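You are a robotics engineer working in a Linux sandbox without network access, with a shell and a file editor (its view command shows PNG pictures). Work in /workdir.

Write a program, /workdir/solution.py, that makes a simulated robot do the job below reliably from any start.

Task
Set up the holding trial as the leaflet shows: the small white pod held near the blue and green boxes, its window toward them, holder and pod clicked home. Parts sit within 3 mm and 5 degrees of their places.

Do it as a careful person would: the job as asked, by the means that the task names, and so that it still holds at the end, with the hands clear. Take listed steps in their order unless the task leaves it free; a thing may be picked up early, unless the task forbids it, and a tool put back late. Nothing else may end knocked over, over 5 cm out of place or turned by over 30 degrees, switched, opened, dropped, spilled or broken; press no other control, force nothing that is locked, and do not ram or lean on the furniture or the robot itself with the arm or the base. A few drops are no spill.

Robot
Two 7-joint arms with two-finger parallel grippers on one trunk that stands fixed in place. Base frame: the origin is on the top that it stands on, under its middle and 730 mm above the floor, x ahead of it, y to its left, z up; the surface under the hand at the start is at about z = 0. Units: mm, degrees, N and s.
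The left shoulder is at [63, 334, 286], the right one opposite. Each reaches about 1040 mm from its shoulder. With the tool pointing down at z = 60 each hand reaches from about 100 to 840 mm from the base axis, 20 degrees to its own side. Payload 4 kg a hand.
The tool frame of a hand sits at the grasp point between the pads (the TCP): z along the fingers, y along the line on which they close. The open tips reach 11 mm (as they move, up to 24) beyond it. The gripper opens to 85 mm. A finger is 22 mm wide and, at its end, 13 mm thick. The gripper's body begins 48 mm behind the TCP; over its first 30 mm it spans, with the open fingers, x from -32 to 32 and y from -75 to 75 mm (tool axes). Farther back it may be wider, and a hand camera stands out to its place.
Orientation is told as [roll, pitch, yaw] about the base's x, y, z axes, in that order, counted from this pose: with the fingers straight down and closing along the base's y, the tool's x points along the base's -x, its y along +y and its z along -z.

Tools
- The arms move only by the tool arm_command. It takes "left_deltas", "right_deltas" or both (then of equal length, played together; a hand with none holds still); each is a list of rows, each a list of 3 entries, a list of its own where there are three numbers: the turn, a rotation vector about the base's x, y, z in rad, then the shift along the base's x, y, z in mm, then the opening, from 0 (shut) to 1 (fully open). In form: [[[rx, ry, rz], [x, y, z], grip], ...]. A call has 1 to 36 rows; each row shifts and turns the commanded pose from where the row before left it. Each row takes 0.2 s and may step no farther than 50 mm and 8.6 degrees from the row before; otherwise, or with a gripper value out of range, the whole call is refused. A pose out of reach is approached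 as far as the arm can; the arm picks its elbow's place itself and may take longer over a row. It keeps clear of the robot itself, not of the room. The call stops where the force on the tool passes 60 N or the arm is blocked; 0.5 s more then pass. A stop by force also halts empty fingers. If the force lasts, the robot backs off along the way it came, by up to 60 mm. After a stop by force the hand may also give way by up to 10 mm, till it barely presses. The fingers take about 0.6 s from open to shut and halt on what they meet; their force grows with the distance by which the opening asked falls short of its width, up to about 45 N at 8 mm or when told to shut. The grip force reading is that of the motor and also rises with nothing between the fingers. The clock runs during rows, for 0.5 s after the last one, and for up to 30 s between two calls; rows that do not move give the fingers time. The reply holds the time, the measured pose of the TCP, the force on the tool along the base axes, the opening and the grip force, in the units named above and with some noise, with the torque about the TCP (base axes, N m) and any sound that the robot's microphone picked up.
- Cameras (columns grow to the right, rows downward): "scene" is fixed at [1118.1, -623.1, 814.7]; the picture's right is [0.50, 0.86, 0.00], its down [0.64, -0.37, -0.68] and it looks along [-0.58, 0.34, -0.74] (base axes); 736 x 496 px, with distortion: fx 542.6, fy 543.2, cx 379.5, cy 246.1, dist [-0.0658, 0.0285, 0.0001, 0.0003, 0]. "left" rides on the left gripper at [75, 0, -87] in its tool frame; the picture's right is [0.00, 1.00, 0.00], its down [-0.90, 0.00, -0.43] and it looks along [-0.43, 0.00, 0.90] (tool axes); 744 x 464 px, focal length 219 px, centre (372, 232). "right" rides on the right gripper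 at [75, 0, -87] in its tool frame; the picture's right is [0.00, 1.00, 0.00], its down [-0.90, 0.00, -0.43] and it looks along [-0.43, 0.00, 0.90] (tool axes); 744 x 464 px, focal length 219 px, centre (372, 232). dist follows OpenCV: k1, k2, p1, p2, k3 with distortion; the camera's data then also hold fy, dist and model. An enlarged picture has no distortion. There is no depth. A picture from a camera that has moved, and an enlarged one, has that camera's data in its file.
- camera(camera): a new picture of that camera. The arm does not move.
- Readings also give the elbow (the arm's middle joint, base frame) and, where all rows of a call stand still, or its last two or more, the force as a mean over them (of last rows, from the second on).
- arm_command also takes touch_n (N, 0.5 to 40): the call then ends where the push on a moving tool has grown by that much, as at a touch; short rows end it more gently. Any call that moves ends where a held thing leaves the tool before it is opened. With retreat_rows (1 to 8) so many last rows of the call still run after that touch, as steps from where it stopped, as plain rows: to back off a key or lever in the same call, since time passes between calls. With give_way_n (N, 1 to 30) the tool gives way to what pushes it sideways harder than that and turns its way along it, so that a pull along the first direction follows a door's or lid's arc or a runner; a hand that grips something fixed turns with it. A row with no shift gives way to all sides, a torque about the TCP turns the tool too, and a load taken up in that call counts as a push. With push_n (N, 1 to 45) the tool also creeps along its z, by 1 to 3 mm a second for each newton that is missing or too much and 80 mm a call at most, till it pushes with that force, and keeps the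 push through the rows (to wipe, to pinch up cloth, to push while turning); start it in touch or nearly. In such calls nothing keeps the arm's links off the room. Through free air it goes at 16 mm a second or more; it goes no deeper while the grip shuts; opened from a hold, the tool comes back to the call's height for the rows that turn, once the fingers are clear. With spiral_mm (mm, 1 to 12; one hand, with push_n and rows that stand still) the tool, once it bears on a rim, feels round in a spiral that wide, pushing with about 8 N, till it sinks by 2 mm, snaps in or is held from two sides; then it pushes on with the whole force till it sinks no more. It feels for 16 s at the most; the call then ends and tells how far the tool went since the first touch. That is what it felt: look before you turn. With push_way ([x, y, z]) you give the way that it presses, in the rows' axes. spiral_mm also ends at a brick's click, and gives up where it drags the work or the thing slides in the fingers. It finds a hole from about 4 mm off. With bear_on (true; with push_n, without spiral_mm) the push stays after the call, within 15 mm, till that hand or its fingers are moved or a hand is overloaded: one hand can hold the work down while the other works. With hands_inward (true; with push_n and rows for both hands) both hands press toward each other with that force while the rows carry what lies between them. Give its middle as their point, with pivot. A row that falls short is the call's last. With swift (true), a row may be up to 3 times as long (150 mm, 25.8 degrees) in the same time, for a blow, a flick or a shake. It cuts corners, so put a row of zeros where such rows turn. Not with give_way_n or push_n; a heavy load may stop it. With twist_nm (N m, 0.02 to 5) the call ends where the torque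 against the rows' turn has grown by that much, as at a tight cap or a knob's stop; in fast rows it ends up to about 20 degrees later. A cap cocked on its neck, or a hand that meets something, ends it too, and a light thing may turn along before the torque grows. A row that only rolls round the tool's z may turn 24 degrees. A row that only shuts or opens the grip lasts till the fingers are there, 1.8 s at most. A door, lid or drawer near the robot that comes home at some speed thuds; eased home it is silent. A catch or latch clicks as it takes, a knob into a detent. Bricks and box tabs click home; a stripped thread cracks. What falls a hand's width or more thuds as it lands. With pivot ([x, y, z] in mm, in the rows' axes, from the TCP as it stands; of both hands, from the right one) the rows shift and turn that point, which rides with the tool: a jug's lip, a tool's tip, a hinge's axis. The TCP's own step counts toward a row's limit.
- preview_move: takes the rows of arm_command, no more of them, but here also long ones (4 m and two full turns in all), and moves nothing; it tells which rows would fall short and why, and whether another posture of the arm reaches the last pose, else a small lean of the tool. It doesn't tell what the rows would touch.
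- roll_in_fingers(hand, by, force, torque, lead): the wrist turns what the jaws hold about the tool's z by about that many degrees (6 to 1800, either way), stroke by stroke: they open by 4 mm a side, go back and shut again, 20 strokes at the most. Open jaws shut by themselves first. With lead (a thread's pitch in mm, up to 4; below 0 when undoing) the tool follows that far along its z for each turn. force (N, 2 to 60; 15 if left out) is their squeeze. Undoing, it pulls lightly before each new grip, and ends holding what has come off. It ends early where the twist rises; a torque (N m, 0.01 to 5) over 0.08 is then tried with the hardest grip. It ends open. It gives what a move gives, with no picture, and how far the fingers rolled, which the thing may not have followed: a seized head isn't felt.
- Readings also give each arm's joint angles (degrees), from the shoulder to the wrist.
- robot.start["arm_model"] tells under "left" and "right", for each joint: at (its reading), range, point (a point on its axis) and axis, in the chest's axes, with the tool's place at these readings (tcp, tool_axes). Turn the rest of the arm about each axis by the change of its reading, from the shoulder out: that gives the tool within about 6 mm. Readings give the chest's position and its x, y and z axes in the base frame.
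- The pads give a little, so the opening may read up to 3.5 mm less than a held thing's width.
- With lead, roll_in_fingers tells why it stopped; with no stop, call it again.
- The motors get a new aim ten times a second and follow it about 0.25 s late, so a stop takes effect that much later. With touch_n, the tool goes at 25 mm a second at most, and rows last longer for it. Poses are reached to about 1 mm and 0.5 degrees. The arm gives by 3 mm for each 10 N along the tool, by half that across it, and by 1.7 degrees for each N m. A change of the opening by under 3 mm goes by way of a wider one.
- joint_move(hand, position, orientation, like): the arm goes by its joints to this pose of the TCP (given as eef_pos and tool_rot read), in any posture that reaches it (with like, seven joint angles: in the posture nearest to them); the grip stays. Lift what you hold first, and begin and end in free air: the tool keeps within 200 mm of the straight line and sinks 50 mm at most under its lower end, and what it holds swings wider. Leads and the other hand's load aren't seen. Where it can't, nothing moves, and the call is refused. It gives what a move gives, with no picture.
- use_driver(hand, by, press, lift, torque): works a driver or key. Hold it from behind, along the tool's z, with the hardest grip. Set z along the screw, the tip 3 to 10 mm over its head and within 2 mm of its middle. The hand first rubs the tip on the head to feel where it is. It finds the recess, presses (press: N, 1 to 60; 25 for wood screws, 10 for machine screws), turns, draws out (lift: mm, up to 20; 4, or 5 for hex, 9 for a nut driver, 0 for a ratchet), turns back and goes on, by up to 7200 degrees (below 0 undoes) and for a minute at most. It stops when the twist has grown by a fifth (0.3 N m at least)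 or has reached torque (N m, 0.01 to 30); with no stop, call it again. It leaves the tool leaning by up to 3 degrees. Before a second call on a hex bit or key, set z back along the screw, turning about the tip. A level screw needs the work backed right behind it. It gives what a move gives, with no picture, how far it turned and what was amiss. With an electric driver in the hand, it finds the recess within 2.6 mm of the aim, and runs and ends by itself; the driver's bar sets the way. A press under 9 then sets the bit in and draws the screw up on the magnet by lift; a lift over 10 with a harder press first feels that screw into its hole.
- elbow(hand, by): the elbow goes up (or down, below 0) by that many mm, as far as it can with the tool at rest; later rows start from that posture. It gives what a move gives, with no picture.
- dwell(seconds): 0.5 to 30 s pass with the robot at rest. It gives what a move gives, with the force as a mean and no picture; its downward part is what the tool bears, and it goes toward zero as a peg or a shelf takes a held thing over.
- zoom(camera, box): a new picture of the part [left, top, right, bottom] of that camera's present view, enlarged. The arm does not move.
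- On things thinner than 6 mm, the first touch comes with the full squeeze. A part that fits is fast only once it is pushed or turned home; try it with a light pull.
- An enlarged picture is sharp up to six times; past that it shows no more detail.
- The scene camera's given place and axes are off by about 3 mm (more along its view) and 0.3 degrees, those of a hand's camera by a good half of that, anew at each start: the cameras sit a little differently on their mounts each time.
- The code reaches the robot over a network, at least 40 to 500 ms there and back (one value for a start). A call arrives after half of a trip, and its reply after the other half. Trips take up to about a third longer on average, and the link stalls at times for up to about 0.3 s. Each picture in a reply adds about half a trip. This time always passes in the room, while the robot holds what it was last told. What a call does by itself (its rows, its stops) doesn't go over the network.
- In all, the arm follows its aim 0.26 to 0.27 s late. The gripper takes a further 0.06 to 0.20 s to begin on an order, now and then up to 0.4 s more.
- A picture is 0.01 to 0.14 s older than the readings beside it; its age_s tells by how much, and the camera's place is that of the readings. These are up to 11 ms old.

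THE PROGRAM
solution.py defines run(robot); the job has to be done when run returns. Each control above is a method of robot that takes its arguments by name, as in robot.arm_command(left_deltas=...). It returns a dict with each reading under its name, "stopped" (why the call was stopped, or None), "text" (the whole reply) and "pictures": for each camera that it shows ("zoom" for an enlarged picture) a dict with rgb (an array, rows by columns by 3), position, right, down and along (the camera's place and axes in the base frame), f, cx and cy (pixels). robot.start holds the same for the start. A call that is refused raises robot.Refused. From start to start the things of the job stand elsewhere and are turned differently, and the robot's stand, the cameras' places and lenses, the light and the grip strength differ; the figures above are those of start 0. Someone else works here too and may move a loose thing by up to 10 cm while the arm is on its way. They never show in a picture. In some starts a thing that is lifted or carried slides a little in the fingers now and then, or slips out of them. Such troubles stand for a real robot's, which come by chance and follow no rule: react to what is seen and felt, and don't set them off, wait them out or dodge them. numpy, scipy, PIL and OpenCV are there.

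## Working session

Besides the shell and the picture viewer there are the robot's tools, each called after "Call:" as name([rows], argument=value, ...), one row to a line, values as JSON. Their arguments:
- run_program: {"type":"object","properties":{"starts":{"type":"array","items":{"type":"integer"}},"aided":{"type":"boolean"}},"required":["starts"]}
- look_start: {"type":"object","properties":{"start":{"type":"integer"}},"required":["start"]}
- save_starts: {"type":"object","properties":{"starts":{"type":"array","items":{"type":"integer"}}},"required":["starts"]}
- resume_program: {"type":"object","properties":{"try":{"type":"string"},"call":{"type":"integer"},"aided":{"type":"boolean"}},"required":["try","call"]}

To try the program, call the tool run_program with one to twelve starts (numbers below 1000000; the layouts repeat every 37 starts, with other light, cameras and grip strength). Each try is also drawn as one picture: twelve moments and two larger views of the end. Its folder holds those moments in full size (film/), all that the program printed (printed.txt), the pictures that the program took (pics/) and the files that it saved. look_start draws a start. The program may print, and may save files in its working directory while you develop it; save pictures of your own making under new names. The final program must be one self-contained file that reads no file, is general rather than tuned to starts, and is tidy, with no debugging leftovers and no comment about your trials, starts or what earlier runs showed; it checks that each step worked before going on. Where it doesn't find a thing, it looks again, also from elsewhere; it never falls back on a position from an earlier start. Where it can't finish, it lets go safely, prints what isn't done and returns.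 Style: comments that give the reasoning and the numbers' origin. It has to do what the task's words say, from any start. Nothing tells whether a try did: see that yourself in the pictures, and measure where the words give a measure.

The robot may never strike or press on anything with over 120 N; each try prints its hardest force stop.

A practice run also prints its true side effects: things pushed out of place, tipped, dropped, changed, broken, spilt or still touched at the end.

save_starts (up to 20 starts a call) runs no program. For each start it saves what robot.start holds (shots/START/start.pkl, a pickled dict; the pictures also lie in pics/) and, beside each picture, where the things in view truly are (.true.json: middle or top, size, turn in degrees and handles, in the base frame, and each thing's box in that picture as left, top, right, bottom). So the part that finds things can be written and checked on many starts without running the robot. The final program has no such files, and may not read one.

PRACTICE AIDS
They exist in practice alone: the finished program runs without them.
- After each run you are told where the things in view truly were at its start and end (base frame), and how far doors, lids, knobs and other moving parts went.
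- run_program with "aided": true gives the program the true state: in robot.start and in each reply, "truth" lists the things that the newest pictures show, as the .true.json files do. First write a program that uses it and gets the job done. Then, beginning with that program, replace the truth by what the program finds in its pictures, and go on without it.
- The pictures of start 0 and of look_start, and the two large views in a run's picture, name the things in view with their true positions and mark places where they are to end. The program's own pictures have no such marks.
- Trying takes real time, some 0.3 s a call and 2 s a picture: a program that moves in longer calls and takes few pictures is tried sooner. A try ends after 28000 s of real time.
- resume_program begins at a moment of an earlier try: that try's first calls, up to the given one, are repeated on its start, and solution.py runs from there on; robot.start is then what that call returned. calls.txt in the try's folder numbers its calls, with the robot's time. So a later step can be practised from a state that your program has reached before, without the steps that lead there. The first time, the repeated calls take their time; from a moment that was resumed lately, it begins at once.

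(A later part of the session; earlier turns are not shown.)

```bash
cd /workdir; cat src/30_vision.py
```

```text
# ------------------------------------------------------------------------------ vision

FAINT = 0.06  # Contrast (log of brightness, over three channels) of an edge that half counts.
RANDOM = np.random.default_rng(0)

# Leeways: how far a pose is likely off, in degrees about and then mm along the thing's axes.
LOOSE = (10, 10, 10, 10, 10, 10)
SNUG = (0.6, 0.6, 1, 1, 1, 0.4)


def camera_pose(picture):
    """A camera's frame has x to the picture's right, y down it and z along the view."""
    axes = np.array([picture["right"], picture["down"], picture["along"]], float).T
    return frame(Rotation.from_matrix(axes).as_matrix(), picture["position"])


def white_of(rgb):
    """The table's colour: the bright end of the pixels that are close to grey."""
    pixels = rgb.reshape(-1, 3).astype(float)
    pixels = pixels[pixels.max(1) < 1.45 * pixels.min(1)]
    light = pixels.sum(1)
    return np.median(pixels[light >= np.percentile(light, 75)], axis=0)


def ramp(value, low, high):
    return np.clip((value - low) / (high - low), 0, 1)


class View:
    """A picture with its camera's pose. blinds: (pose, boxes) of the robot's parts in view."""

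    def __init__(self, picture, camera, white, blinds=()):
        self.camera, self.white, self.blinds = camera, white, list(blinds)
        self.f, self.centre = picture["f"], np.array([picture["cx"], picture["cy"]])
        self.rgb = np.ascontiguousarray(picture["rgb"])
        self.size = np.array(self.rgb.shape[1::-1])
        # In the logarithm a step counts by its ratio, in shade as in light.
        self.log = cv2.GaussianBlur(np.log(self.rgb.astype(np.float32) + 15), (0, 0), 0.7)
        self.maps = {}

    @property
    def eye(self):
        return self.camera[:3, 3]

    def local(self, points):
        return (points - self.eye) @ self.camera[:3, :3]

    def project(self, points):
        local = self.local(points)
        return local[..., :2] / np.maximum(local[..., 2:], 1e-3) * self.f + self.centre

    def scale(self, points):
        """Pixels to a millimetre at these points."""
        return self.f / np.maximum(self.local(points)[..., 2], 30)

    def sees(self, points, others):
        """Whether the points are in the picture and not behind the robot or the other things."""
        pixels = self.project(points)
        seen = ((pixels > 2) & (pixels < self.size - 2)).all(-1)
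        # Right beside another thing, an edge can't be told from that thing's own.
        others = [(pose, widened(boxes, 2.5)) for pose, boxes in others]
        seen[seen] = ~hidden(points[seen], self.eye, self.blinds + others)
        return seen

    def sees_on(self, shape, poses, points, others):
        """The same for points of a thing at each of its poses, where it may hide them itself."""
        eyes = apply(inverse(poses), self.eye)[..., None, :]
        points = np.broadcast_to(points, poses.shape[:-2] + points.shape)
        core = widened(shape.boxes, -1.5 * ROUNDING)  # Or the boxes would hide their own edges.
        return self.sees(apply(poses, points), others) & ~pierced(points, eyes, core)

    def sees_edges(self, shape, poses, points, ways, others):
        """The same for points on edges. One within 20 degrees of the sight line is a mere dot."""
        sight = unit(apply(inverse(poses), self.eye)[..., None, :] - points)
        return self.sees_on(shape, poses, points, others) & (abs((sight * ways).sum(-1)) < 0.94)

    def lookup(self, image, points, shifts=np.zeros((1, 3))):
        """The map's values at the points (all but the last axis), for each shift of them."""
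        local = self.local(points).astype(np.float32)
        shifts = (shifts @ self.camera[:3, :3]).astype(np.float32)
        x, y, z = (local[..., k, None] + shifts[:, k] for k in range(3))
        z = np.float32(self.f) / np.maximum(z, 1)
        u = np.clip(x * z + np.float32(self.centre[0]), 0, self.size[0] - 1).astype(np.int32)
        v = np.clip(y * z + np.float32(self.centre[1]), 0, self.size[1] - 1).astype(np.int32)
        return image.ravel().take(v * np.int32(self.size[0]) + u)

    def directions(self, blur):
        """Edges as complex numbers: size up to 1 by contrast, angle twice that of their normal.

        Doubling the angle makes an edge the same whichever of its sides is the brighter.
        """
        step = max(0, round(2 * np.log2(blur / 0.7)))
        if step not in self.maps:
            blur = 0.7 * 2 ** (step / 2)
            smooth = cv2.GaussianBlur(self.log, (0, 0), blur * 0.7)
            dv, du = np.gradient(smooth * np.float32(2.5 * blur), axis=(0, 1))
            slope = du + 1j * dv
            field = (slope ** 2).sum(2) / ((abs(slope) ** 2).sum(2) + FAINT ** 2)
            self.maps[step] = field.astype(np.complex64)
        return self.maps[step]

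    def colour(self, name):
        """How well each pixel shows the colour (0 to 1), with the table's colour as white."""
        if name not in self.maps:
            smooth = cv2.GaussianBlur(self.rgb.astype(np.float32), (0, 0), 0.8)
            r, g, b = np.moveaxis(smooth / self.white + 0.04, 2, 0)
            light = (r + g + b) / 3
            tint = np.maximum(np.maximum(r, g), b) / np.minimum(np.minimum(r, g), b)
            grey = ramp(tint, 1.6, 1.3)
            rules = {"green": lambda: ramp(g / np.maximum(r, b), 1.15, 1.35),
                     "blue": lambda: ramp(b / np.maximum(r, g), 1.25, 1.5),
                     "orange": lambda: ramp(r / np.maximum(g, b), 1.25, 1.55),
                     "yellow": lambda: ramp(np.minimum(r, g) / b, 1.3, 1.7) * ramp(r / g, 1.7, 1.4),
                     "black": lambda: ramp(light, 0.55, 0.35),
                     "dark": lambda: ramp(light, 0.8, 0.62) * grey,
                     "white": lambda: ramp(light, 0.4, 0.58) * grey,
                     "pale corner": self.pale_corners}
            self.maps[name] = rules[name]().astype(np.float32)
        return self.maps[name]

    def pale_corners(self):
        """Marks a white thing: by edges of several directions, or as lighter than all round."""
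        span = 14 * self.scale(self.eye * (1, 1, 0) + self.camera[:3, 2] * (1, 1, 0))
        field = self.directions(1.0)
        strength = ndimage.gaussian_filter(abs(field), span)
        one_way = abs(ndimage.gaussian_filter(field, span))
        near, white, far = (ndimage.gaussian_filter(self.colour("white"), span * share)
                            for share in (0.5, 1, 1.5))
        on_table = ramp(strength - one_way, 0.03, 0.4) * ramp(white, 0.45, 0.75)
        return np.maximum(on_table, ramp(near - far, 0.15, 0.6))

    def normals(self, points, ways):
        """Unit normals in the picture of edges through these points."""
        along = unit(self.project(points + 0.1 * ways) - self.project(points))
        return along[..., ::-1] * (-1, 1)

    def nearest_edges(self, points, ways, reach):
        """Seeks an edge across each given one, within reach (mm).

        Returns how far off it lies (mm), the way (base axes) in which the point must move
        to get there, and a weight by the contrast found.
        """
        pixels, normal = self.project(points), self.normals(points, ways)
        scale = self.scale(points)
        span = max(2, int(np.ceil(reach * np.median(scale))))
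        steps = np.arange(-span - 2, span + 3)
        profile = 0
        for aside in (-1.5, 0, 1.5):
            line = pixels + aside * normal[:, ::-1] * (-1, 1) - 0.5
            at = (line[:, None] + normal[:, None] * steps[:, None]).astype(np.float32)
            profile += cv2.remap(self.log, at, None, cv2.INTER_LINEAR,
                                 borderMode=cv2.BORDER_REPLICATE) / 3
        slope = np.linalg.norm(profile[:, 2:] - profile[:, :-2], axis=2)
        before, here, after = slope[:, :-2], slope[:, 1:-1], slope[:, 2:]
        steps = steps[2:-2]
        # A faint edge close by beats a strong one at the end of the reach.
        worth = here / (here + 2 * FAINT) * np.exp(-(steps / span) ** 2)
        worth *= (here >= before) & (here >= after)
        pick = np.arange(len(points)), worth.argmax(1)
        bend = np.minimum(before[pick] - 2 * here[pick] + after[pick], -1e-6)
        offset = steps[pick[1]] + np.clip((before[pick] - after[pick]) / (2 * bend), -0.5, 0.5)
        weight = (worth[pick] > 0) * here[pick] ** 2 / (here[pick] ** 2 + FAINT ** 2)
        depthward = -(normal * (pixels - self.centre)).sum(1) / self.f
        return offset / scale, np.c_[normal, depthward] @ self.camera[:3, :3].T, weight


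def tally(shape, poses, views, others, blur, shifts=np.zeros((1, 3)), dense=False):
    """Counts what the views show of the thing at each pose and each shift of it.

    Returns how many edge points are there within about blur (mm), how many should be,
    and the same two counts for the spots' colours.
    """
    points, ways = shape.dense if dense else shape.sparse
    edges, colours = np.zeros((2, len(poses), len(shifts)))
    edges_due, colours_due = np.zeros((2, len(poses), 1))
    placed, spots = apply(poses, points), apply(poses, shape.spots)
    placed_ways = ways @ np.swapaxes(poses[:, :3, :3], 1, 2)
    for view in views:
        seen = view.sees_edges(shape, poses, points, ways, others)
        if not seen.any():
            continue
        field = view.directions(blur * np.median(view.scale(placed[seen])))
        normal = view.normals(placed[seen], placed_ways[seen]) @ (1, -1j)
        found = view.lookup(field, placed[seen], shifts)
        found = (found * (normal[:, None] ** 2).astype(np.complex64)).real
        ends = np.cumsum(seen.sum(1))
        sums = np.vstack([np.zeros(len(shifts)), np.cumsum(np.maximum(found, -0.2), axis=0)])
        edges += sums[ends] - sums[ends - seen.sum(1)]
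        edges_due += seen.sum(1, keepdims=True)
        seen = view.sees_on(shape, poses, shape.spots, others)
        colours_due += seen.sum(1, keepdims=True)
        for name in set(shape.spot_colours):
            own = shape.spot_colours == name
            found = view.lookup(view.colour(name), spots[:, own], shifts)
            colours += (found * seen[:, own, None]).sum(1)
    return edges, edges_due, colours, colours_due


def shares(counts, points):
    """The share of the edges and the share of the colours that are there, from 0 to 1."""
    edges, edges_due, colours, colours_due = counts
    # The added terms hold down a pose at which next to nothing could be seen.
    return edges / (edges_due + 0.06 * len(points)), (colours + 0.25) / (colours_due + 0.5)


def rate(shape, poses, views, others, blur, shifts):
    return np.multiply(*shares(tally(shape, poses, views, others, blur, shifts), shape.sparse[0]))


class Fit:
    """A pose of a thing, and how well the views bear it out.

    match says whether the thing is there. evidence chooses between poses that look alike:
    each mm of edge counts for the pose if it is there and against it if not, a spot as 10 mm.
    """

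    def __init__(self, shape, pose, views, others):
        counts = np.ravel(tally(shape, pose[None], views, others, 0.4, dense=True))
        edges, edges_due, colours, colours_due = counts
        self.pose, self.in_view = pose, edges_due / len(shape.dense[0])
        self.edge_share, colour_share = shares(counts, shape.dense[0])
        self.match = self.edge_share * colour_share
        self.evidence = ((edges - 0.3 * edges_due) * shape.spacing
                         + (colours - 0.8 * colours_due) * 10)


def refine(shape, pose, views, others, reaches, leeway, mount=False):
    """Fits the pose to the nearest edges by least squares, with a reach that narrows.

    With mount, the camera's place on the hand is fitted too; the views are corrected and
    the correction is returned with the pose.
    """
    start, change = pose, np.zeros(12)
    spread = np.r_[np.radians(leeway[:3]), leeway[3:], np.radians([0.2] * 3), [1.5] * 3]
    cameras, free = [view.camera for view in views], 12 if mount else 6
    for reach in reaches:
        slopes, offsets, weights = [], [], []
        for view in views:
            seen = view.sees_edges(shape, pose, *shape.dense, others)
            if seen.sum() < 5:
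                continue
            own, ways = shape.dense[0][seen], shape.dense[1][seen]
            points = apply(pose, own)
            offset, way, weight = view.nearest_edges(points, ways @ pose[:3, :3].T, reach)
            by_thing, by_camera = way @ pose[:3, :3], -way @ view.camera[:3, :3]
            slopes.append(np.c_[np.cross(own - shape.middle, by_thing), by_thing,
                                np.cross(view.local(points), by_camera), by_camera])
            offsets.append(offset)
            # An edge is good to about 0.3 mm and half a pixel, and five neighbours err alike.
            weights.append(weight / (0.3 ** 2 + (0.5 / view.scale(points)) ** 2) / 5)
        if not slopes:
            break
        slope, offset, weight = (np.concatenate(v) for v in (slopes, offsets, weights))
        slope, prior, step = slope[:, :free], 1 / spread[:free] ** 2, np.zeros(free)
        for _ in range(4):
            trusted = slope.T * weight / (1 + ((offset - slope @ step) / (0.35 * reach)) ** 2)
            step = np.linalg.solve(trusted @ slope + np.diag(prior),
                                   trusted @ offset - prior * change[:free])
        change[:free] += step
        pose = start @ twisted(change[:6], shape.middle)
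        for view, camera in zip(views, cameras):
            view.camera = camera @ twisted(change[6:])
    return (pose, twisted(change[6:])) if mount else pose


def flat_grid(half_width, pitch):
    line = np.arange(-half_width, half_width + pitch / 2, pitch)
    return np.array([(x, y, 0) for x in line for y in line])


def sightings(shape, views, others, places, count):
    """Where among the places the views agree on the key colour, each with the floors there."""
    heights = apply(shape.resting(np.array(shape.rests)), shape.key_point)[:, 2]
    if shape is POD:  # Its sides may be dark with shade or with the window, but not its top.
        heights = np.append(heights, POD.bounds[1, 2])
    # The blur, 6 mm, covers the cameras' errors and peaks in the middle of a patch.
    images = [cv2.GaussianBlur(view.colour(shape.key_colour), (0, 0), 6 * view.f / view.eye[2])
              for view in views]
    best = np.zeros(len(places))
    for height in np.unique(np.round(heights, -1)):
        points, total, votes = places + height * Z, 0, 0
        for view, image in zip(views, images):
            seen = view.sees(points, others)
            total += seen * np.log(view.lookup(image, points)[:, 0] + 0.01)
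            votes += seen
        agreed = np.exp(total / np.maximum(votes, 1)) * np.minimum(votes / 2, 1) ** 2
        best = np.maximum(best, agreed)
    found = []
    for _ in range(count):
        if best.max() < 0.03:
            break
        apart = np.linalg.norm((places - places[best.argmax()])[:, :2], axis=1)
        near = apart < 0.8 * min(shape.radius, 50)
        x, y, _ = np.average(places[near], axis=0, weights=best[near] ** 2)
        found += [(x, y, floor) for floor in np.unique(places[near, 2])]
        best[near] = 0
    return found


def ground(views, others, places, middle):
    """Which of the places, a square grid, are on the white table round the middle, and which
    are even: all white or all dark for 30 mm round."""
    places, white, votes = places.reshape(math.isqrt(len(places)), -1, 3), 0, 0
    for view in views:
        seen = view.sees(places, others)
        white += seen * view.lookup(view.colour("white"), places)[..., 0]
        votes += seen
    patches = ndimage.label(ndimage.minimum_filter(white > 0.7 * votes, 3))[0]
    near = patches[(np.linalg.norm(places - middle, axis=2) < 200) & (patches > 0)]
    light, dark = (ndimage.minimum_filter(test, 9)
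                   for test in (white >= 0.7 * votes, white <= 0.3 * votes))
    in_view = ndimage.uniform_filter(1.0 * (votes > 0), 9) > 0.6
    return np.isin(patches, near).ravel(), ((light | dark) & in_view).ravel()


def standing(shape, keys):
    """Poses to try: each way to rest, with the key point over a key (x, y and the floor)."""
    pitch = 4 if shape.radius < 200 else 7
    headings = np.linspace(0, 360, int(6.3 * shape.radius / (2.2 * pitch)), endpoint=False)
    rotations = np.array([turn(Z, headings) @ rest for rest in shape.rests]).reshape(-1, 3, 3)
    poses = [shape.resting(rotations, floor) for _, _, floor in keys]
    poses = [moved(at, (key - apply(at, shape.key_point)) * (1, 1, 0))
             for key, at in zip(keys, poses)]
    return np.reshape(poses, (-1, 4, 4)), flat_grid(5 * pitch, pitch), pitch


def leaning(shape, key):
    """Poses to try with the key point near a key: tipped on an edge, or turned anyhow."""
    tipped = [turn(Z, np.arange(0, 360, 10)) @ turn(axis, angle)
              for axis in (X, Y) for angle in range(0, 360, 10)]
    rotations = np.concatenate(tipped + [Rotation.random(1000, RANDOM).as_matrix()])
    shifts = np.concatenate([flat_grid(15, 5) + height * Z for height in range(-15, 16, 5)])
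    return frame(rotations, key - rotations @ shape.key_point), shifts, 5


def search(shape, views, others, trials, count=6, guesses=()):
    """Fits of the thing, the best first. trials: poses, a grid of shifts, and its pitch.

    The best count of the trials and the guesses are tipped at random, since a thing may lean,
    and fitted to the edges.
    """
    (poses, grid, pitch), rough = trials, []
    for first in range(0, len(poses), 150):
        batch = poses[first:first + 150]
        scores = rate(shape, batch, views, others, 0.55 * pitch, grid)
        rough += zip(scores.max(1), moved(batch, grid[scores.argmax(1)]))
    chosen = []
    for _, pose in sorted(rough, key=lambda entry: -entry[0]):
        if len(chosen) == count:
            break
        fresh = all(np.hypot(*shape.error(pose, other @ alike)) > 22
                    for other in chosen for alike in shape.alike)
        if fresh and fits_in(shape, pose, others, 8):
            chosen.append(pose)
    leeway = {LEAFLET: (1, 1, 1, 10, 10, 10), PLATE: (0.3, 0.3, 10, 10, 10, 1)}.get(shape, LOOSE)
    fits = []
    for pose in chosen + list(guesses):
        if shape in PARTS:
            pose = jiggle(shape, pose, views, others)
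        pose = refine(shape, pose, views, others, np.array([1.2, 0.8, 0.5]) * pitch, leeway)
        fits += variants(shape, pose, views, others, leeway)
    return sorted(fits, key=lambda fit: -fit.evidence)


def variants(shape, pose, views, others, leeway):
    """Fits close to the pose and to those that look like it, the best first."""
    poses = [refine(shape, variant, views, others, (3, 2, 1.2, 0.8), leeway)
             for variant in pose @ shape.alike]
    slack = 4 + 4 / max(view.scale(pose[:3, 3]) for view in views)  # 4 mm and 4 pixels.
    poses = [pose for pose in poses if fits_in(shape, pose, others, slack)]
    fits = [Fit(shape, pose, views, others) for pose in poses]
    return sorted(fits, key=lambda fit: -fit.evidence)


def fits_in(shape, pose, others, slack):
    """Whether the thing, give or take slack mm, is neither in the table nor in another thing."""
    return lowest(pose, shape.boxes) > -slack and all(
        gap(pose[None], shape.boxes, *solid)[0] > -slack for solid in others)


def jiggle(shape, pose, views, others):
    """The best of random poses round this one, in rounds that narrow."""
    for narrow, blur in ((1, 2.0), (0.6, 1.6), (0.35, 1.1)):
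        spread = narrow * np.r_[np.radians([8, 8, 5]), 3, 3, 4]  # Degrees about, mm along x, y, z.
        changes = np.vstack([np.zeros(6), RANDOM.normal(size=(149, 6)) * spread])
        poses = twisted(changes, apply(pose, shape.middle)) @ pose
        shifts = np.vstack([np.zeros(3), RANDOM.normal(size=(24, 3)) * spread[3:]])
        scores = rate(shape, poses, views, others, blur, shifts)
        best, shift = np.unravel_index(scores.argmax(), scores.shape)
        pose = moved(poses[best], shifts[shift])
    return pose


def doubt(slide):
    """One view can fit poses far apart, so one that is farther (mm + degrees) must fit better."""
    return 1 + np.minimum(slide / 90, 0.4)


def slides(shape, pose, tool, views, others):
    """The five likeliest poses of a held part. The flat pads let it slide and pivot only."""
    angles = np.arange(-36, 37, 3)
    pivots = np.outer(np.radians(angles), np.r_[tool[:3, 1], 0, 0, 0])
    poses = twisted(pivots, apply(pose, shape.middle)) @ pose
    shifts = flat_grid(24, 2) @ tool[:3, [0, 2, 1]].T
    scores = rate(shape, poses, views, others, 1.3, shifts)
    scores /= doubt(abs(angles)[:, None] + np.linalg.norm(shifts, axis=1))
    for _ in range(5):
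        pivot, shift = np.unravel_index(scores.argmax(), scores.shape)
        yield moved(poses[pivot], shifts[shift])
        apart = np.linalg.norm(shifts - shifts[shift], axis=1)
        scores[np.hypot((angles - angles[pivot])[:, None], apart) < 7] = 0
```

```bash
cd /workdir; cat src/40_kinematics.py src/50_planning.py
```

```text
# -------------------------------------------------------------------------- kinematics

DOWN = np.diag([-1.0, 1.0, -1.0])  # The tool's axes when all three angles read 0.

# Joint 1 keeps the arm ahead of the robot's mast.
# Joints 4 and 6 keep off the stretched poses, where the arm can't follow a straight line.
# Joint 7 keeps off its stops, since near them the robot swings the elbow down sideways.
LOWEST = np.array([-120, -60, -170, 16, -150, 14, -158])
HIGHEST = np.array([88, 110, 170, 141, 150, 113, 158])
SPARE = 4  # Degrees from these limits to the nearest true stop.


def tool_pose(reply, hand="right"):
    angles = Rotation.from_euler("xyz", reply[hand + "_tool_rot"], degrees=True)
    return frame(angles.as_matrix() @ DOWN, reply[hand + "_eef_pos"])


class Kinematics:
    """The right arm's model. Postures are arrays of seven joint angles, in stacks."""

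    def __init__(self, start):
        model = start["arm_model"]["right"]
        chest = frame(np.array(start["chest axes"]).T, start["chest position"])
        self.zero = np.array(model["at"])
        self.points = apply(chest, model["point"])
        self.axes = unit(np.array(model["axis"]) @ chest[:3, :3].T)
        self.tool = chest @ frame(np.array(model["tool_axes"]).T, model["tcp"])
        self.base = self.points[0] * (1, 1, 0)
        self.wrist_length = np.linalg.norm(self.tool[:3, 3] - self.points[5])

    def forward(self, postures):
        """The tool's poses, and the joints' places and axes."""
        chain, points, axes = np.eye(4), [], []
        for point, axis, angles in zip(self.points, self.axes, (postures - self.zero).T):
            rotation = turn(axis, angles)
            chain = chain @ frame(rotation, point - rotation @ point)
            points.append(apply(chain, point))
            axes.append(chain[..., :3, :3] @ axis)
        return chain @ self.tool, np.stack(points, -2), np.stack(axes, -2)

    def solve(self, poses, seeds=None):
        """Postures with the elbow straight up (joint 3 at 0), and how far inside the limits.

        That margin is in degrees, and below 0 for a pose out of reach.
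        """
        if seeds is None:
            wrist = apply(poses, -self.wrist_length * Z) - self.base
            seeds = np.tile([0.0, 35, 0, 85, 0, 60, 0], (len(poses), 1))
            seeds[:, 0] = np.degrees(np.arctan2(wrist[:, 1], wrist[:, 0]) * self.axes[0, 2])
            tools, _, axes = self.forward(seeds)
            seeds[:, 6] = np.degrees((turn_between(tools, poses) * axes[:, 6]).sum(1))
        postures, free = np.array(seeds, float), [0, 1, 3, 4, 5, 6]
        lever = 300.0  # mm that count like a radian: about the hand's length.
        for _ in range(16):
            tools, points, axes = self.forward(postures)
            error = np.c_[turn_between(tools, poses) * lever, poses[:, :3, 3] - tools[:, :3, 3]]
            swing = np.cross(axes, tools[:, None, :3, 3] - points)
            slopes = np.concatenate([axes * lever, swing], axis=2)[:, free]
            damped = slopes @ np.swapaxes(slopes, 1, 2) + 100 * np.eye(6)
            step = np.degrees(np.linalg.solve(damped, slopes @ error[..., None])[..., 0])
            postures[:, free] += step / np.maximum(1, abs(step).max(1, keepdims=True) / 25)
            postures[:, 3] = np.maximum(postures[:, 3], 5)
        postures = (postures + 180) % 360 - 180
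        margin = np.minimum(postures - LOWEST, HIGHEST - postures).min(1)
        return postures, np.where(np.linalg.norm(error, axis=1) < 1, margin, -99)
# ---------------------------------------------------------------------------- planning

MAT = 4  # The parts mat is this thick; the fingers treat the whole table as that high.
HEADROOM = 135  # The empty hand travels above the tallest part, wherever that has been put.
PLAY = 14  # The fingers open this much wider than the part, to go round it or to let go.
BACK = frame(place=(0, 0, -60))  # From a grasp to where the fingers are clear of the part.
LIFT = 30  # A gripped part first rises this far: out of the deepest hole, 18 mm.
STEEPEST = 62  # Tilted farther from straight down, the hand's body is too near the table.
CAMERA = (75, 0, -87)  # The hand camera's place in the tool frame, by the robot's manual.

# A camera that looks straight down, with the top of its picture toward x.
DOWNWARD = np.array([[0, -1, 0], [-1, 0, 0], [0, 0, -1.0]])


def tilt(tools):
    return np.degrees(np.arccos(np.clip(-tools[..., 2, 2], -1, 1)))


@functools.cache
def grasps_of(part):
    """For each way to close on the part: its width, tool poses in its frame and their costs."""
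    sets = []
    for axis, held in part.grips:
        width = held[1, axis] - held[0, axis]
        closing, along = np.eye(3)[axis], np.eye(3)[axis - 1]
        square = np.c_[np.cross(closing, along), closing, along]
        rotations = turn(closing, np.arange(0, 360, 10)) @ square
        rotations = np.concatenate([rotations, rotations @ turn(Z, 180)])
        deepest = 0.6 * np.delete(held[1] - held[0], axis).min()
        tips = [(aside, 0, depth - finger_reach(width))
                for aside in (0, -10, 10, -22, 22) for depth in np.linspace(-deepest, deepest, 13)]
        poses = (frame(rotations, held.mean(0))[:, None] @ frame(place=tips)).reshape(-1, 4, 4)
        pad = apply(poses, [(x, 0, finger_reach(width) - z)
                            for x in range(-10, 11, 4) for z in range(1, 38, 2)])
        touching = ((pad >= held[0]) & (pad <= held[1])).all(2)
        area = 4 * 2 * touching.sum(1)
        centre = (pad * touching[..., None]).sum(1) / np.maximum(touching.sum(1), 1)[:, None]
        # A wide contact holds best, and one in line with the part's middle pushes it straight.
        lever = np.linalg.norm((centre - part.middle) * (1, 1, 0.2), axis=1)
        # Seen straight along its axis, a part doesn't show how it pivots in the fingers.
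        end_on = ramp(unit(apply(poses, CAMERA) - part.middle)[:, 2], 0.95, 0.99)
        costs, keep = 500 / np.maximum(area, 1) + lever / 8 + 2 * end_on, area >= 56
        for boxes, least in ((gripper_boxes(width)[2:], 5), (gripper_boxes(width + 6)[:2], 1.5),
                             (swept_gripper(width + PLAY), 1.5)):
            keep[keep] = gap(poses[keep], boxes, np.eye(4), part.boxes) > least
        sets.append((width, poses[keep], costs[keep]))
    return sets


def bottom(tools, load):
    """The height of a load's lowest corner at each tool pose."""
    return np.min([lowest(tools @ offset, boxes) for offset, boxes in load], axis=0)


def swept_gripper(width):
    """The room that the gripper passes through on its way from BACK."""
    return gripper_boxes(width) + [BACK[:3, 3], (0, 0, 0)]


class Room:
    """Where things stand, and the viewpoints, grasps and ways that keep clear of them.

    A load is what moves with the tool: a list of (pose in the tool frame, boxes).
    """

    def __init__(self, model):
        self.model, self.poses = model, {}
        self.places = model.base + (350, 50, 0) + flat_grid(640, 8)  # All that the hand reaches.
        # At first the table is only known to be where the robot stands.
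        self.outline = ConvexHull(model.base[:2] * [(1, 1), (1, -1), (0, 0)])
        self.bare = np.zeros((0, 3))  # Places at which a part stands flat.
        self.tried = {part: [] for part in PARTS}  # The grasps so far; a new try prefers others.
        column, parked_arm = box(46, 46, (0, 340)), box((-60, 460), (-110, 70), (280, 800))
        mast = np.array([box(80, 80, (0, 130)), box(25, 25, (0, 900))])
        self.robot = [(frame(place=model.base), column[None]), (np.eye(4), mast),
                      (frame(place=model.base * (1, -1, 1)), np.array([column, parked_arm]))]

    def solids(self, *without):
        """The known things, and the robot's own columns, mast and left arm."""
        return self.robot + [(pose, shape.boxes) for shape, pose in self.poses.items()
                             if shape not in without]

    def seat(self, part):
        parent, origin = SEATS[part]
        return self.poses[parent] @ frame(place=origin)

    def place(self, shape):
        """The seat as it is when the parts under it sit dead true."""
        if shape is PLATE:
            return self.poses[PLATE]
        parent, origin = SEATS[shape]
        return self.place(parent) @ frame(place=origin)

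    def chart(self, views):
        """Adds what overviews show of the table to its outline, and notes the bare places."""
        white, even = ground(views, self.solids(), self.places, self.poses[PLATE][:3, 3])
        known = np.vstack([self.outline.points[self.outline.vertices], self.places[white, :2]])
        self.outline = ConvexHull(known)
        # The dark mat looks like the floor, so it is told by lying within the outline.
        self.bare = self.places[even & (self.inland(self.places) > 50)][::3]

    def inland(self, points):
        """How far in from the table's edge the points lie."""
        sides = self.outline.equations
        return -(points[..., :2] @ sides[:, :2].T + sides[:, 2]).max(-1)

    def perches(self, part):
        """Places on and against the plate and the earlier parts, where this one may land."""
        near = self.places[np.linalg.norm(self.places - self.poses[PLATE][:3, 3], axis=1) < 140]
        points = np.concatenate([near + height * Z for height in range(16, 120, 18)])
        gaps = np.min([distance_to(points, self.place(shape), shape.boxes)
                       for shape in [PLATE] + PARTS[:PARTS.index(part)]], axis=0)
        return points[(gaps > 0) & (gaps < 10)]

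    def clearance(self, tools, load, *without):
        """The least gap, up to 40 mm, between the load at each tool pose and all else."""
        least = np.full(len(tools), 40.0)
        for offset, boxes in load:
            poses = tools @ offset
            least = np.minimum(least, lowest(poses, boxes) - MAT)
            for pose, solid in self.solids(*without):
                near = gap(poses, hull(boxes), pose, hull(solid)) < least
                if near.any():
                    least[near] = np.minimum(least[near], gap(poses[near], boxes, pose, solid))
        return least

    def reach(self, tools, seeds=None):
        """As Kinematics.solve, but the margin also counts the links' room, 3 mm like a degree."""
        postures, margin = self.model.solve(tools, seeds)
        joints = self.model.forward(postures)[1]
        links = np.concatenate([np.linspace(joints[:, 3], joints[:, end], 8) for end in (1, 5)])
        # The links are 92 mm thick, and the robot won't move them within 40 mm of itself.
        limits = [(solid, 100) for solid in self.robot[1:]]
        if LEAFLET in self.poses:
            limits.append(((self.poses[LEAFLET], LEAFLET.boxes), 72))
        for solid, least in limits:
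            margin = np.minimum(margin, (distance_to(links, *solid).min(0) - least) / 3)
        return postures, margin

    def strain(self, tools, width, part, slack=0):
        """What it costs to grip or let go of the part at each tool pose; infinite if it can't be.

        slack: 0 for a plan, and 1 to carry it out when the part has shifted in the fingers.
        """
        costs, able = tilt(tools) / 10, tilt(tools) < STEEPEST + 4 * slack
        if able.any():
            hand = np.concatenate([gripper_boxes(width)[:2], swept_gripper(width + PLAY)])
            room = self.clearance(tools[able], [(np.eye(4), hand)], part)
            costs[able] += 3 * ramp(room, 10, 0)
            able[able] = room > 2 - 2 * slack
        for way in (tools, tools @ BACK, moved(tools, LIFT * Z)):
            if able.any():
                margin = self.reach(way[able])[1]
                costs[able] += ramp(margin, 8, 0) + 10 * ramp(margin, 0, -SPARE)
                able[able] = margin > -SPARE + 1.5 * (1 - slack)
        return np.where(able, costs, np.inf)

    def cheapest(self, part, width, grasps, costs, targets):
        """The best of the grasps with the best of the targets: (cost, grasp, target), or None.

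        targets: poses for the part, and their costs.
        """
        tools = (targets[0][:, None] @ grasps).reshape(-1, 4, 4)
        costs = np.add.outer(targets[1], costs).ravel()
        hopes = np.where(tilt(tools) < STEEPEST, costs + tilt(tools) / 10, np.inf)
        order, best = np.argsort(hopes)[:min(np.isfinite(hopes).sum(), 4000)], (np.inf, None)
        for first in range(0, len(order), 250):
            batch = order[first:first + 250]
            if hopes[batch[0]] > best[0] - 1:
                break
            totals = costs[batch] + self.strain(tools[batch], width, part)
            best = min(best, (totals.min(), batch[totals.argmin()]), key=lambda entry: entry[0])
        if best[1] is not None:
            return best[0], grasps[best[1] % len(grasps)], targets[0][best[1] // len(grasps)]

    def transfer(self, part, grips, targets):
        """How to take the part to one of the targets: (width, grasp, target), or None."""
        plans = []
        for width, grasps, costs in grips:
            costs = costs + self.strain(self.poses[part] @ grasps, width, part)
            for tried in self.tried[part]:
                costs += 1.5 * (angle_between(grasps, tried) < 25)
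            able = np.isfinite(costs)
            plan = self.cheapest(part, width, grasps[able], costs[able], targets)
            if plan:
                plans.append((plan[0], width, *plan[1:]))
        return min(plans, key=lambda plan: plan[0])[1:] if plans else None

    def seating_grips(self, part):
        """The grasps by which the part may be seated, as grasps_of gives them.

        Gripped over its tabs or from aside the holder pivots, so those are its last resort.
        """
        if part is not HOLDER or len(self.tried[part]) > 4:
            return grasps_of(part)
        width, grasps, costs = grasps_of(part)[1]
        return [(width, grasps[tilt(grasps) < 45], costs[tilt(grasps) < 45])]

    def seats(self, part):
        """The part's poses in its seat, as targets."""
        return self.seat(part) @ part.same, np.zeros(len(part.same))

    def prospects(self, part, poses):
        """What it costs to seat the part from each pose: 30 if that takes another stop."""
        best = np.full(len(poses), 30.0)
        for width, grasps, costs in self.seating_grips(part):
            costs = costs + self.strain(self.place(part) @ grasps, width, part)
            tools = poses[:, None] @ grasps
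            fair = (tilt(tools) < STEEPEST) & (lowest(tools, gripper_boxes(width)) > MAT + 2)
            # Only ten of the likeliest grasps are checked; chance spreads them out.
            hopes = np.where(fair, costs + 4 * RANDOM.random(len(costs)), np.inf)
            picks = np.argsort(hopes)[:, :10]
            strains = self.strain((poses[:, None] @ grasps[picks]).reshape(-1, 4, 4), width, part)
            best = np.minimum(best, (costs[picks] + strains.reshape(picks.shape)).min(1))
        return best

    def stops(self, part, now):
        """Targets on the bare table, in easy reach on the part's way from here to its place."""
        spots = self.bare[abs(np.linalg.norm(self.bare - self.model.base, axis=1) - 490) < 190]
        rooms = np.min([distance_to(spots + 15 * Z, *solid) for solid in self.solids(part)], axis=0)
        detours = sum(np.linalg.norm(spots - end[:3, 3], axis=1) for end in (now, self.place(part)))
        # A part that slips out on its way may bounce 130 mm, so the table's edge is shunned.
        costs = detours / 200 + 4 * ramp(rooms, 140, 60) + 4 * ramp(self.inland(spots), 170, 70)
        chosen = []
        for index in np.argsort(costs):
            apart = all(np.linalg.norm(spots[index] - spots[other]) > 100 for other in chosen)
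            if len(chosen) < 4 and apart and rooms[index] > part.radius + 10:
                chosen.append(index)
        turned = part.resting(np.array([turn(Z, heading) @ rest for rest in part.rests
                                        for heading in range(0, 360, 30)]))
        poses = moved(turned, spots[chosen, None]).reshape(-1, 4, 4)
        # Upright is best. Failing that, another face should come down, to get on from there.
        prices = 5 * (1 - poses[:, 2, 2]) + 3 * (poses[:, 2, :3] @ now[2, :3] > 0.9)
        prices += np.repeat(costs[chosen], len(turned)) + self.prospects(part, poses)
        prices += RANDOM.random(len(poses))
        return (poses[:, None] @ part.same).reshape(-1, 4, 4), np.repeat(prices, len(part.same))

    def viewpoints(self, shape, pose, mount, posture, used):
        """Tool poses for a close look, the best first, unlike the camera poses used so far."""
        middle, cameras, costs = apply(pose, shape.middle), [], []
        for slant, distance in itertools.product((-45, -30, -15, 20, 35, 50), (220, 280, 350)):
            # The fingers begin just under the picture's centre, so the thing must be above it.
            above = np.degrees(np.arcsin(shape.radius / distance)) - 3
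            headings = turn(Z, np.arange(0, 360, 30))
            eyes = middle + distance * headings @ turn(Y, -slant) @ Z
            cameras += list(frame(headings @ turn(Y, above - slant) @ DOWNWARD, eyes))
            costs += [distance / 100 + abs(abs(slant) - 35) / 20] * len(eyes)
        cameras, costs = np.array(cameras), np.array(costs)
        tools, eyes, hand = cameras @ inverse(mount), cameras[:, :3, 3], gripper_boxes(WIDEST)
        postures, margin = self.reach(tools)
        room = self.clearance(tools, [(np.eye(4), hand)])
        able = (margin > 3) & (room > 30) & (lowest(tools, hand) > HEADROOM)
        # Beside the table there may be a chair or other furniture, which only a high hand clears.
        over_table = self.inland(apply(tools, corners(hull(hand)[0]))).min(1) > -40
        able &= over_table | (lowest(tools, hand) > 300)
        points = apply(pose, shape.sparse[0][::3])
        costs += 8 * hidden(points, eyes[:, None], self.solids(shape)).mean(1)
        costs += abs(postures - posture).max(1) / 150
        for camera in used:
            cosine = unit(eyes - middle) @ unit(camera[:3, 3] - middle)
            apart = np.degrees(np.arccos(np.clip(cosine, -1, 1)))
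            able &= apart > 10
            costs += 6 * np.exp(-(apart / 35) ** 2)
            costs += 2 * np.exp(-(angle_between(cameras, camera) / 60) ** 2)
        return tools[able][costs[able].argsort()]

    def route(self, start, goal, load, floor):
        """Three runs of poses: up, across as little above the floor level as may be, and down."""
        best, most = None, 1
        for level in range(floor, floor + 220, 15):
            tops = [self.raised(end, load, level) for end in (start, goal)]
            for across in self.crossings(*tops):
                room = self.clearance(across, load).min()
                if room > most + 2 and bottom(across, load).min() > floor - 8:
                    best, most = [tops[0][None], across, goal[None]], room
                if most > 18:
                    return best
        if best is None:
            raise Setback("there is no clear way for the hand")
        return best

    def low_route(self, start, goal, load):
        """Runs of poses that keep low over open table, and rise only before what is in the way.

        The lower a part is carried, the less it bounces if it slips out.
        """
        up, across, down = self.route(start, goal, load, LIFT)
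        low = moved(across, np.outer(LIFT - bottom(across, load), Z))
        free = (self.clearance(low, load) > 25) & (self.reach(low)[1] > 0)
        if free[:2].all() and not free.all():
            stage = low[free.argmin() - 1]
            with contextlib.suppress(Setback):
                return self.route(start, stage, load, LIFT) + self.route(stage, goal, load, LIFT)
        return [up, across, down]

    def raised(self, tool, load, level):
        """The pose with the load up at that level: straight up if it can be, else aslant.

        If there is no way up, it is the pose as it is.
        """
        rise = level - bottom(tool, load)
        if rise <= 0:
            return tool
        inward = unit((self.model.base - tool[:3, 3]) * (1, 1, 0))
        sides = turn(Z, (0, 180, 90, -90, 45, -45, 135, -135)) @ inward
        ways = np.vstack([Z] + [Z + slant * sides for slant in (0.3, 0.6, 1)])
        tops = moved(tool, rise * ways)
        for top in tops[self.reach(tops)[1] > -SPARE]:
            room = self.clearance(np.array([tool, *line(tool, top, 8)]), load)
            if room.min() >= min(room[0] - 0.5, 6):
                return top
        return tool

    def crossings(self, start, goal):
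        """Ways from one pose to the other within reach: straight, then as the joints swing.

        The hand turns as the joints do, since the short way round may be past a joint's stop.
        """
        ends, margins = self.reach(np.array([start, goal]))
        swing, distance = abs(ends[1] - ends[0]).max(), np.linalg.norm((goal - start)[:3, 3])
        postures = np.linspace(*ends, int(max(swing / 6, distance / 25)) + 2)
        swung = self.model.forward(postures)[0]
        swung[0], swung[-1] = start, goal
        straight = frame(swung[:, :3, :3], np.linspace(start[:3, 3], goal[:3, 3], len(swung)))
        # An arm that has got outside the limits has to be let back in.
        least = np.linspace(np.clip(margins[0] - 1, -40, -SPARE), -SPARE, len(swung))
        for poses in (straight, swung):
            if (self.reach(poses, postures)[1] > least).all():
                yield poses
```

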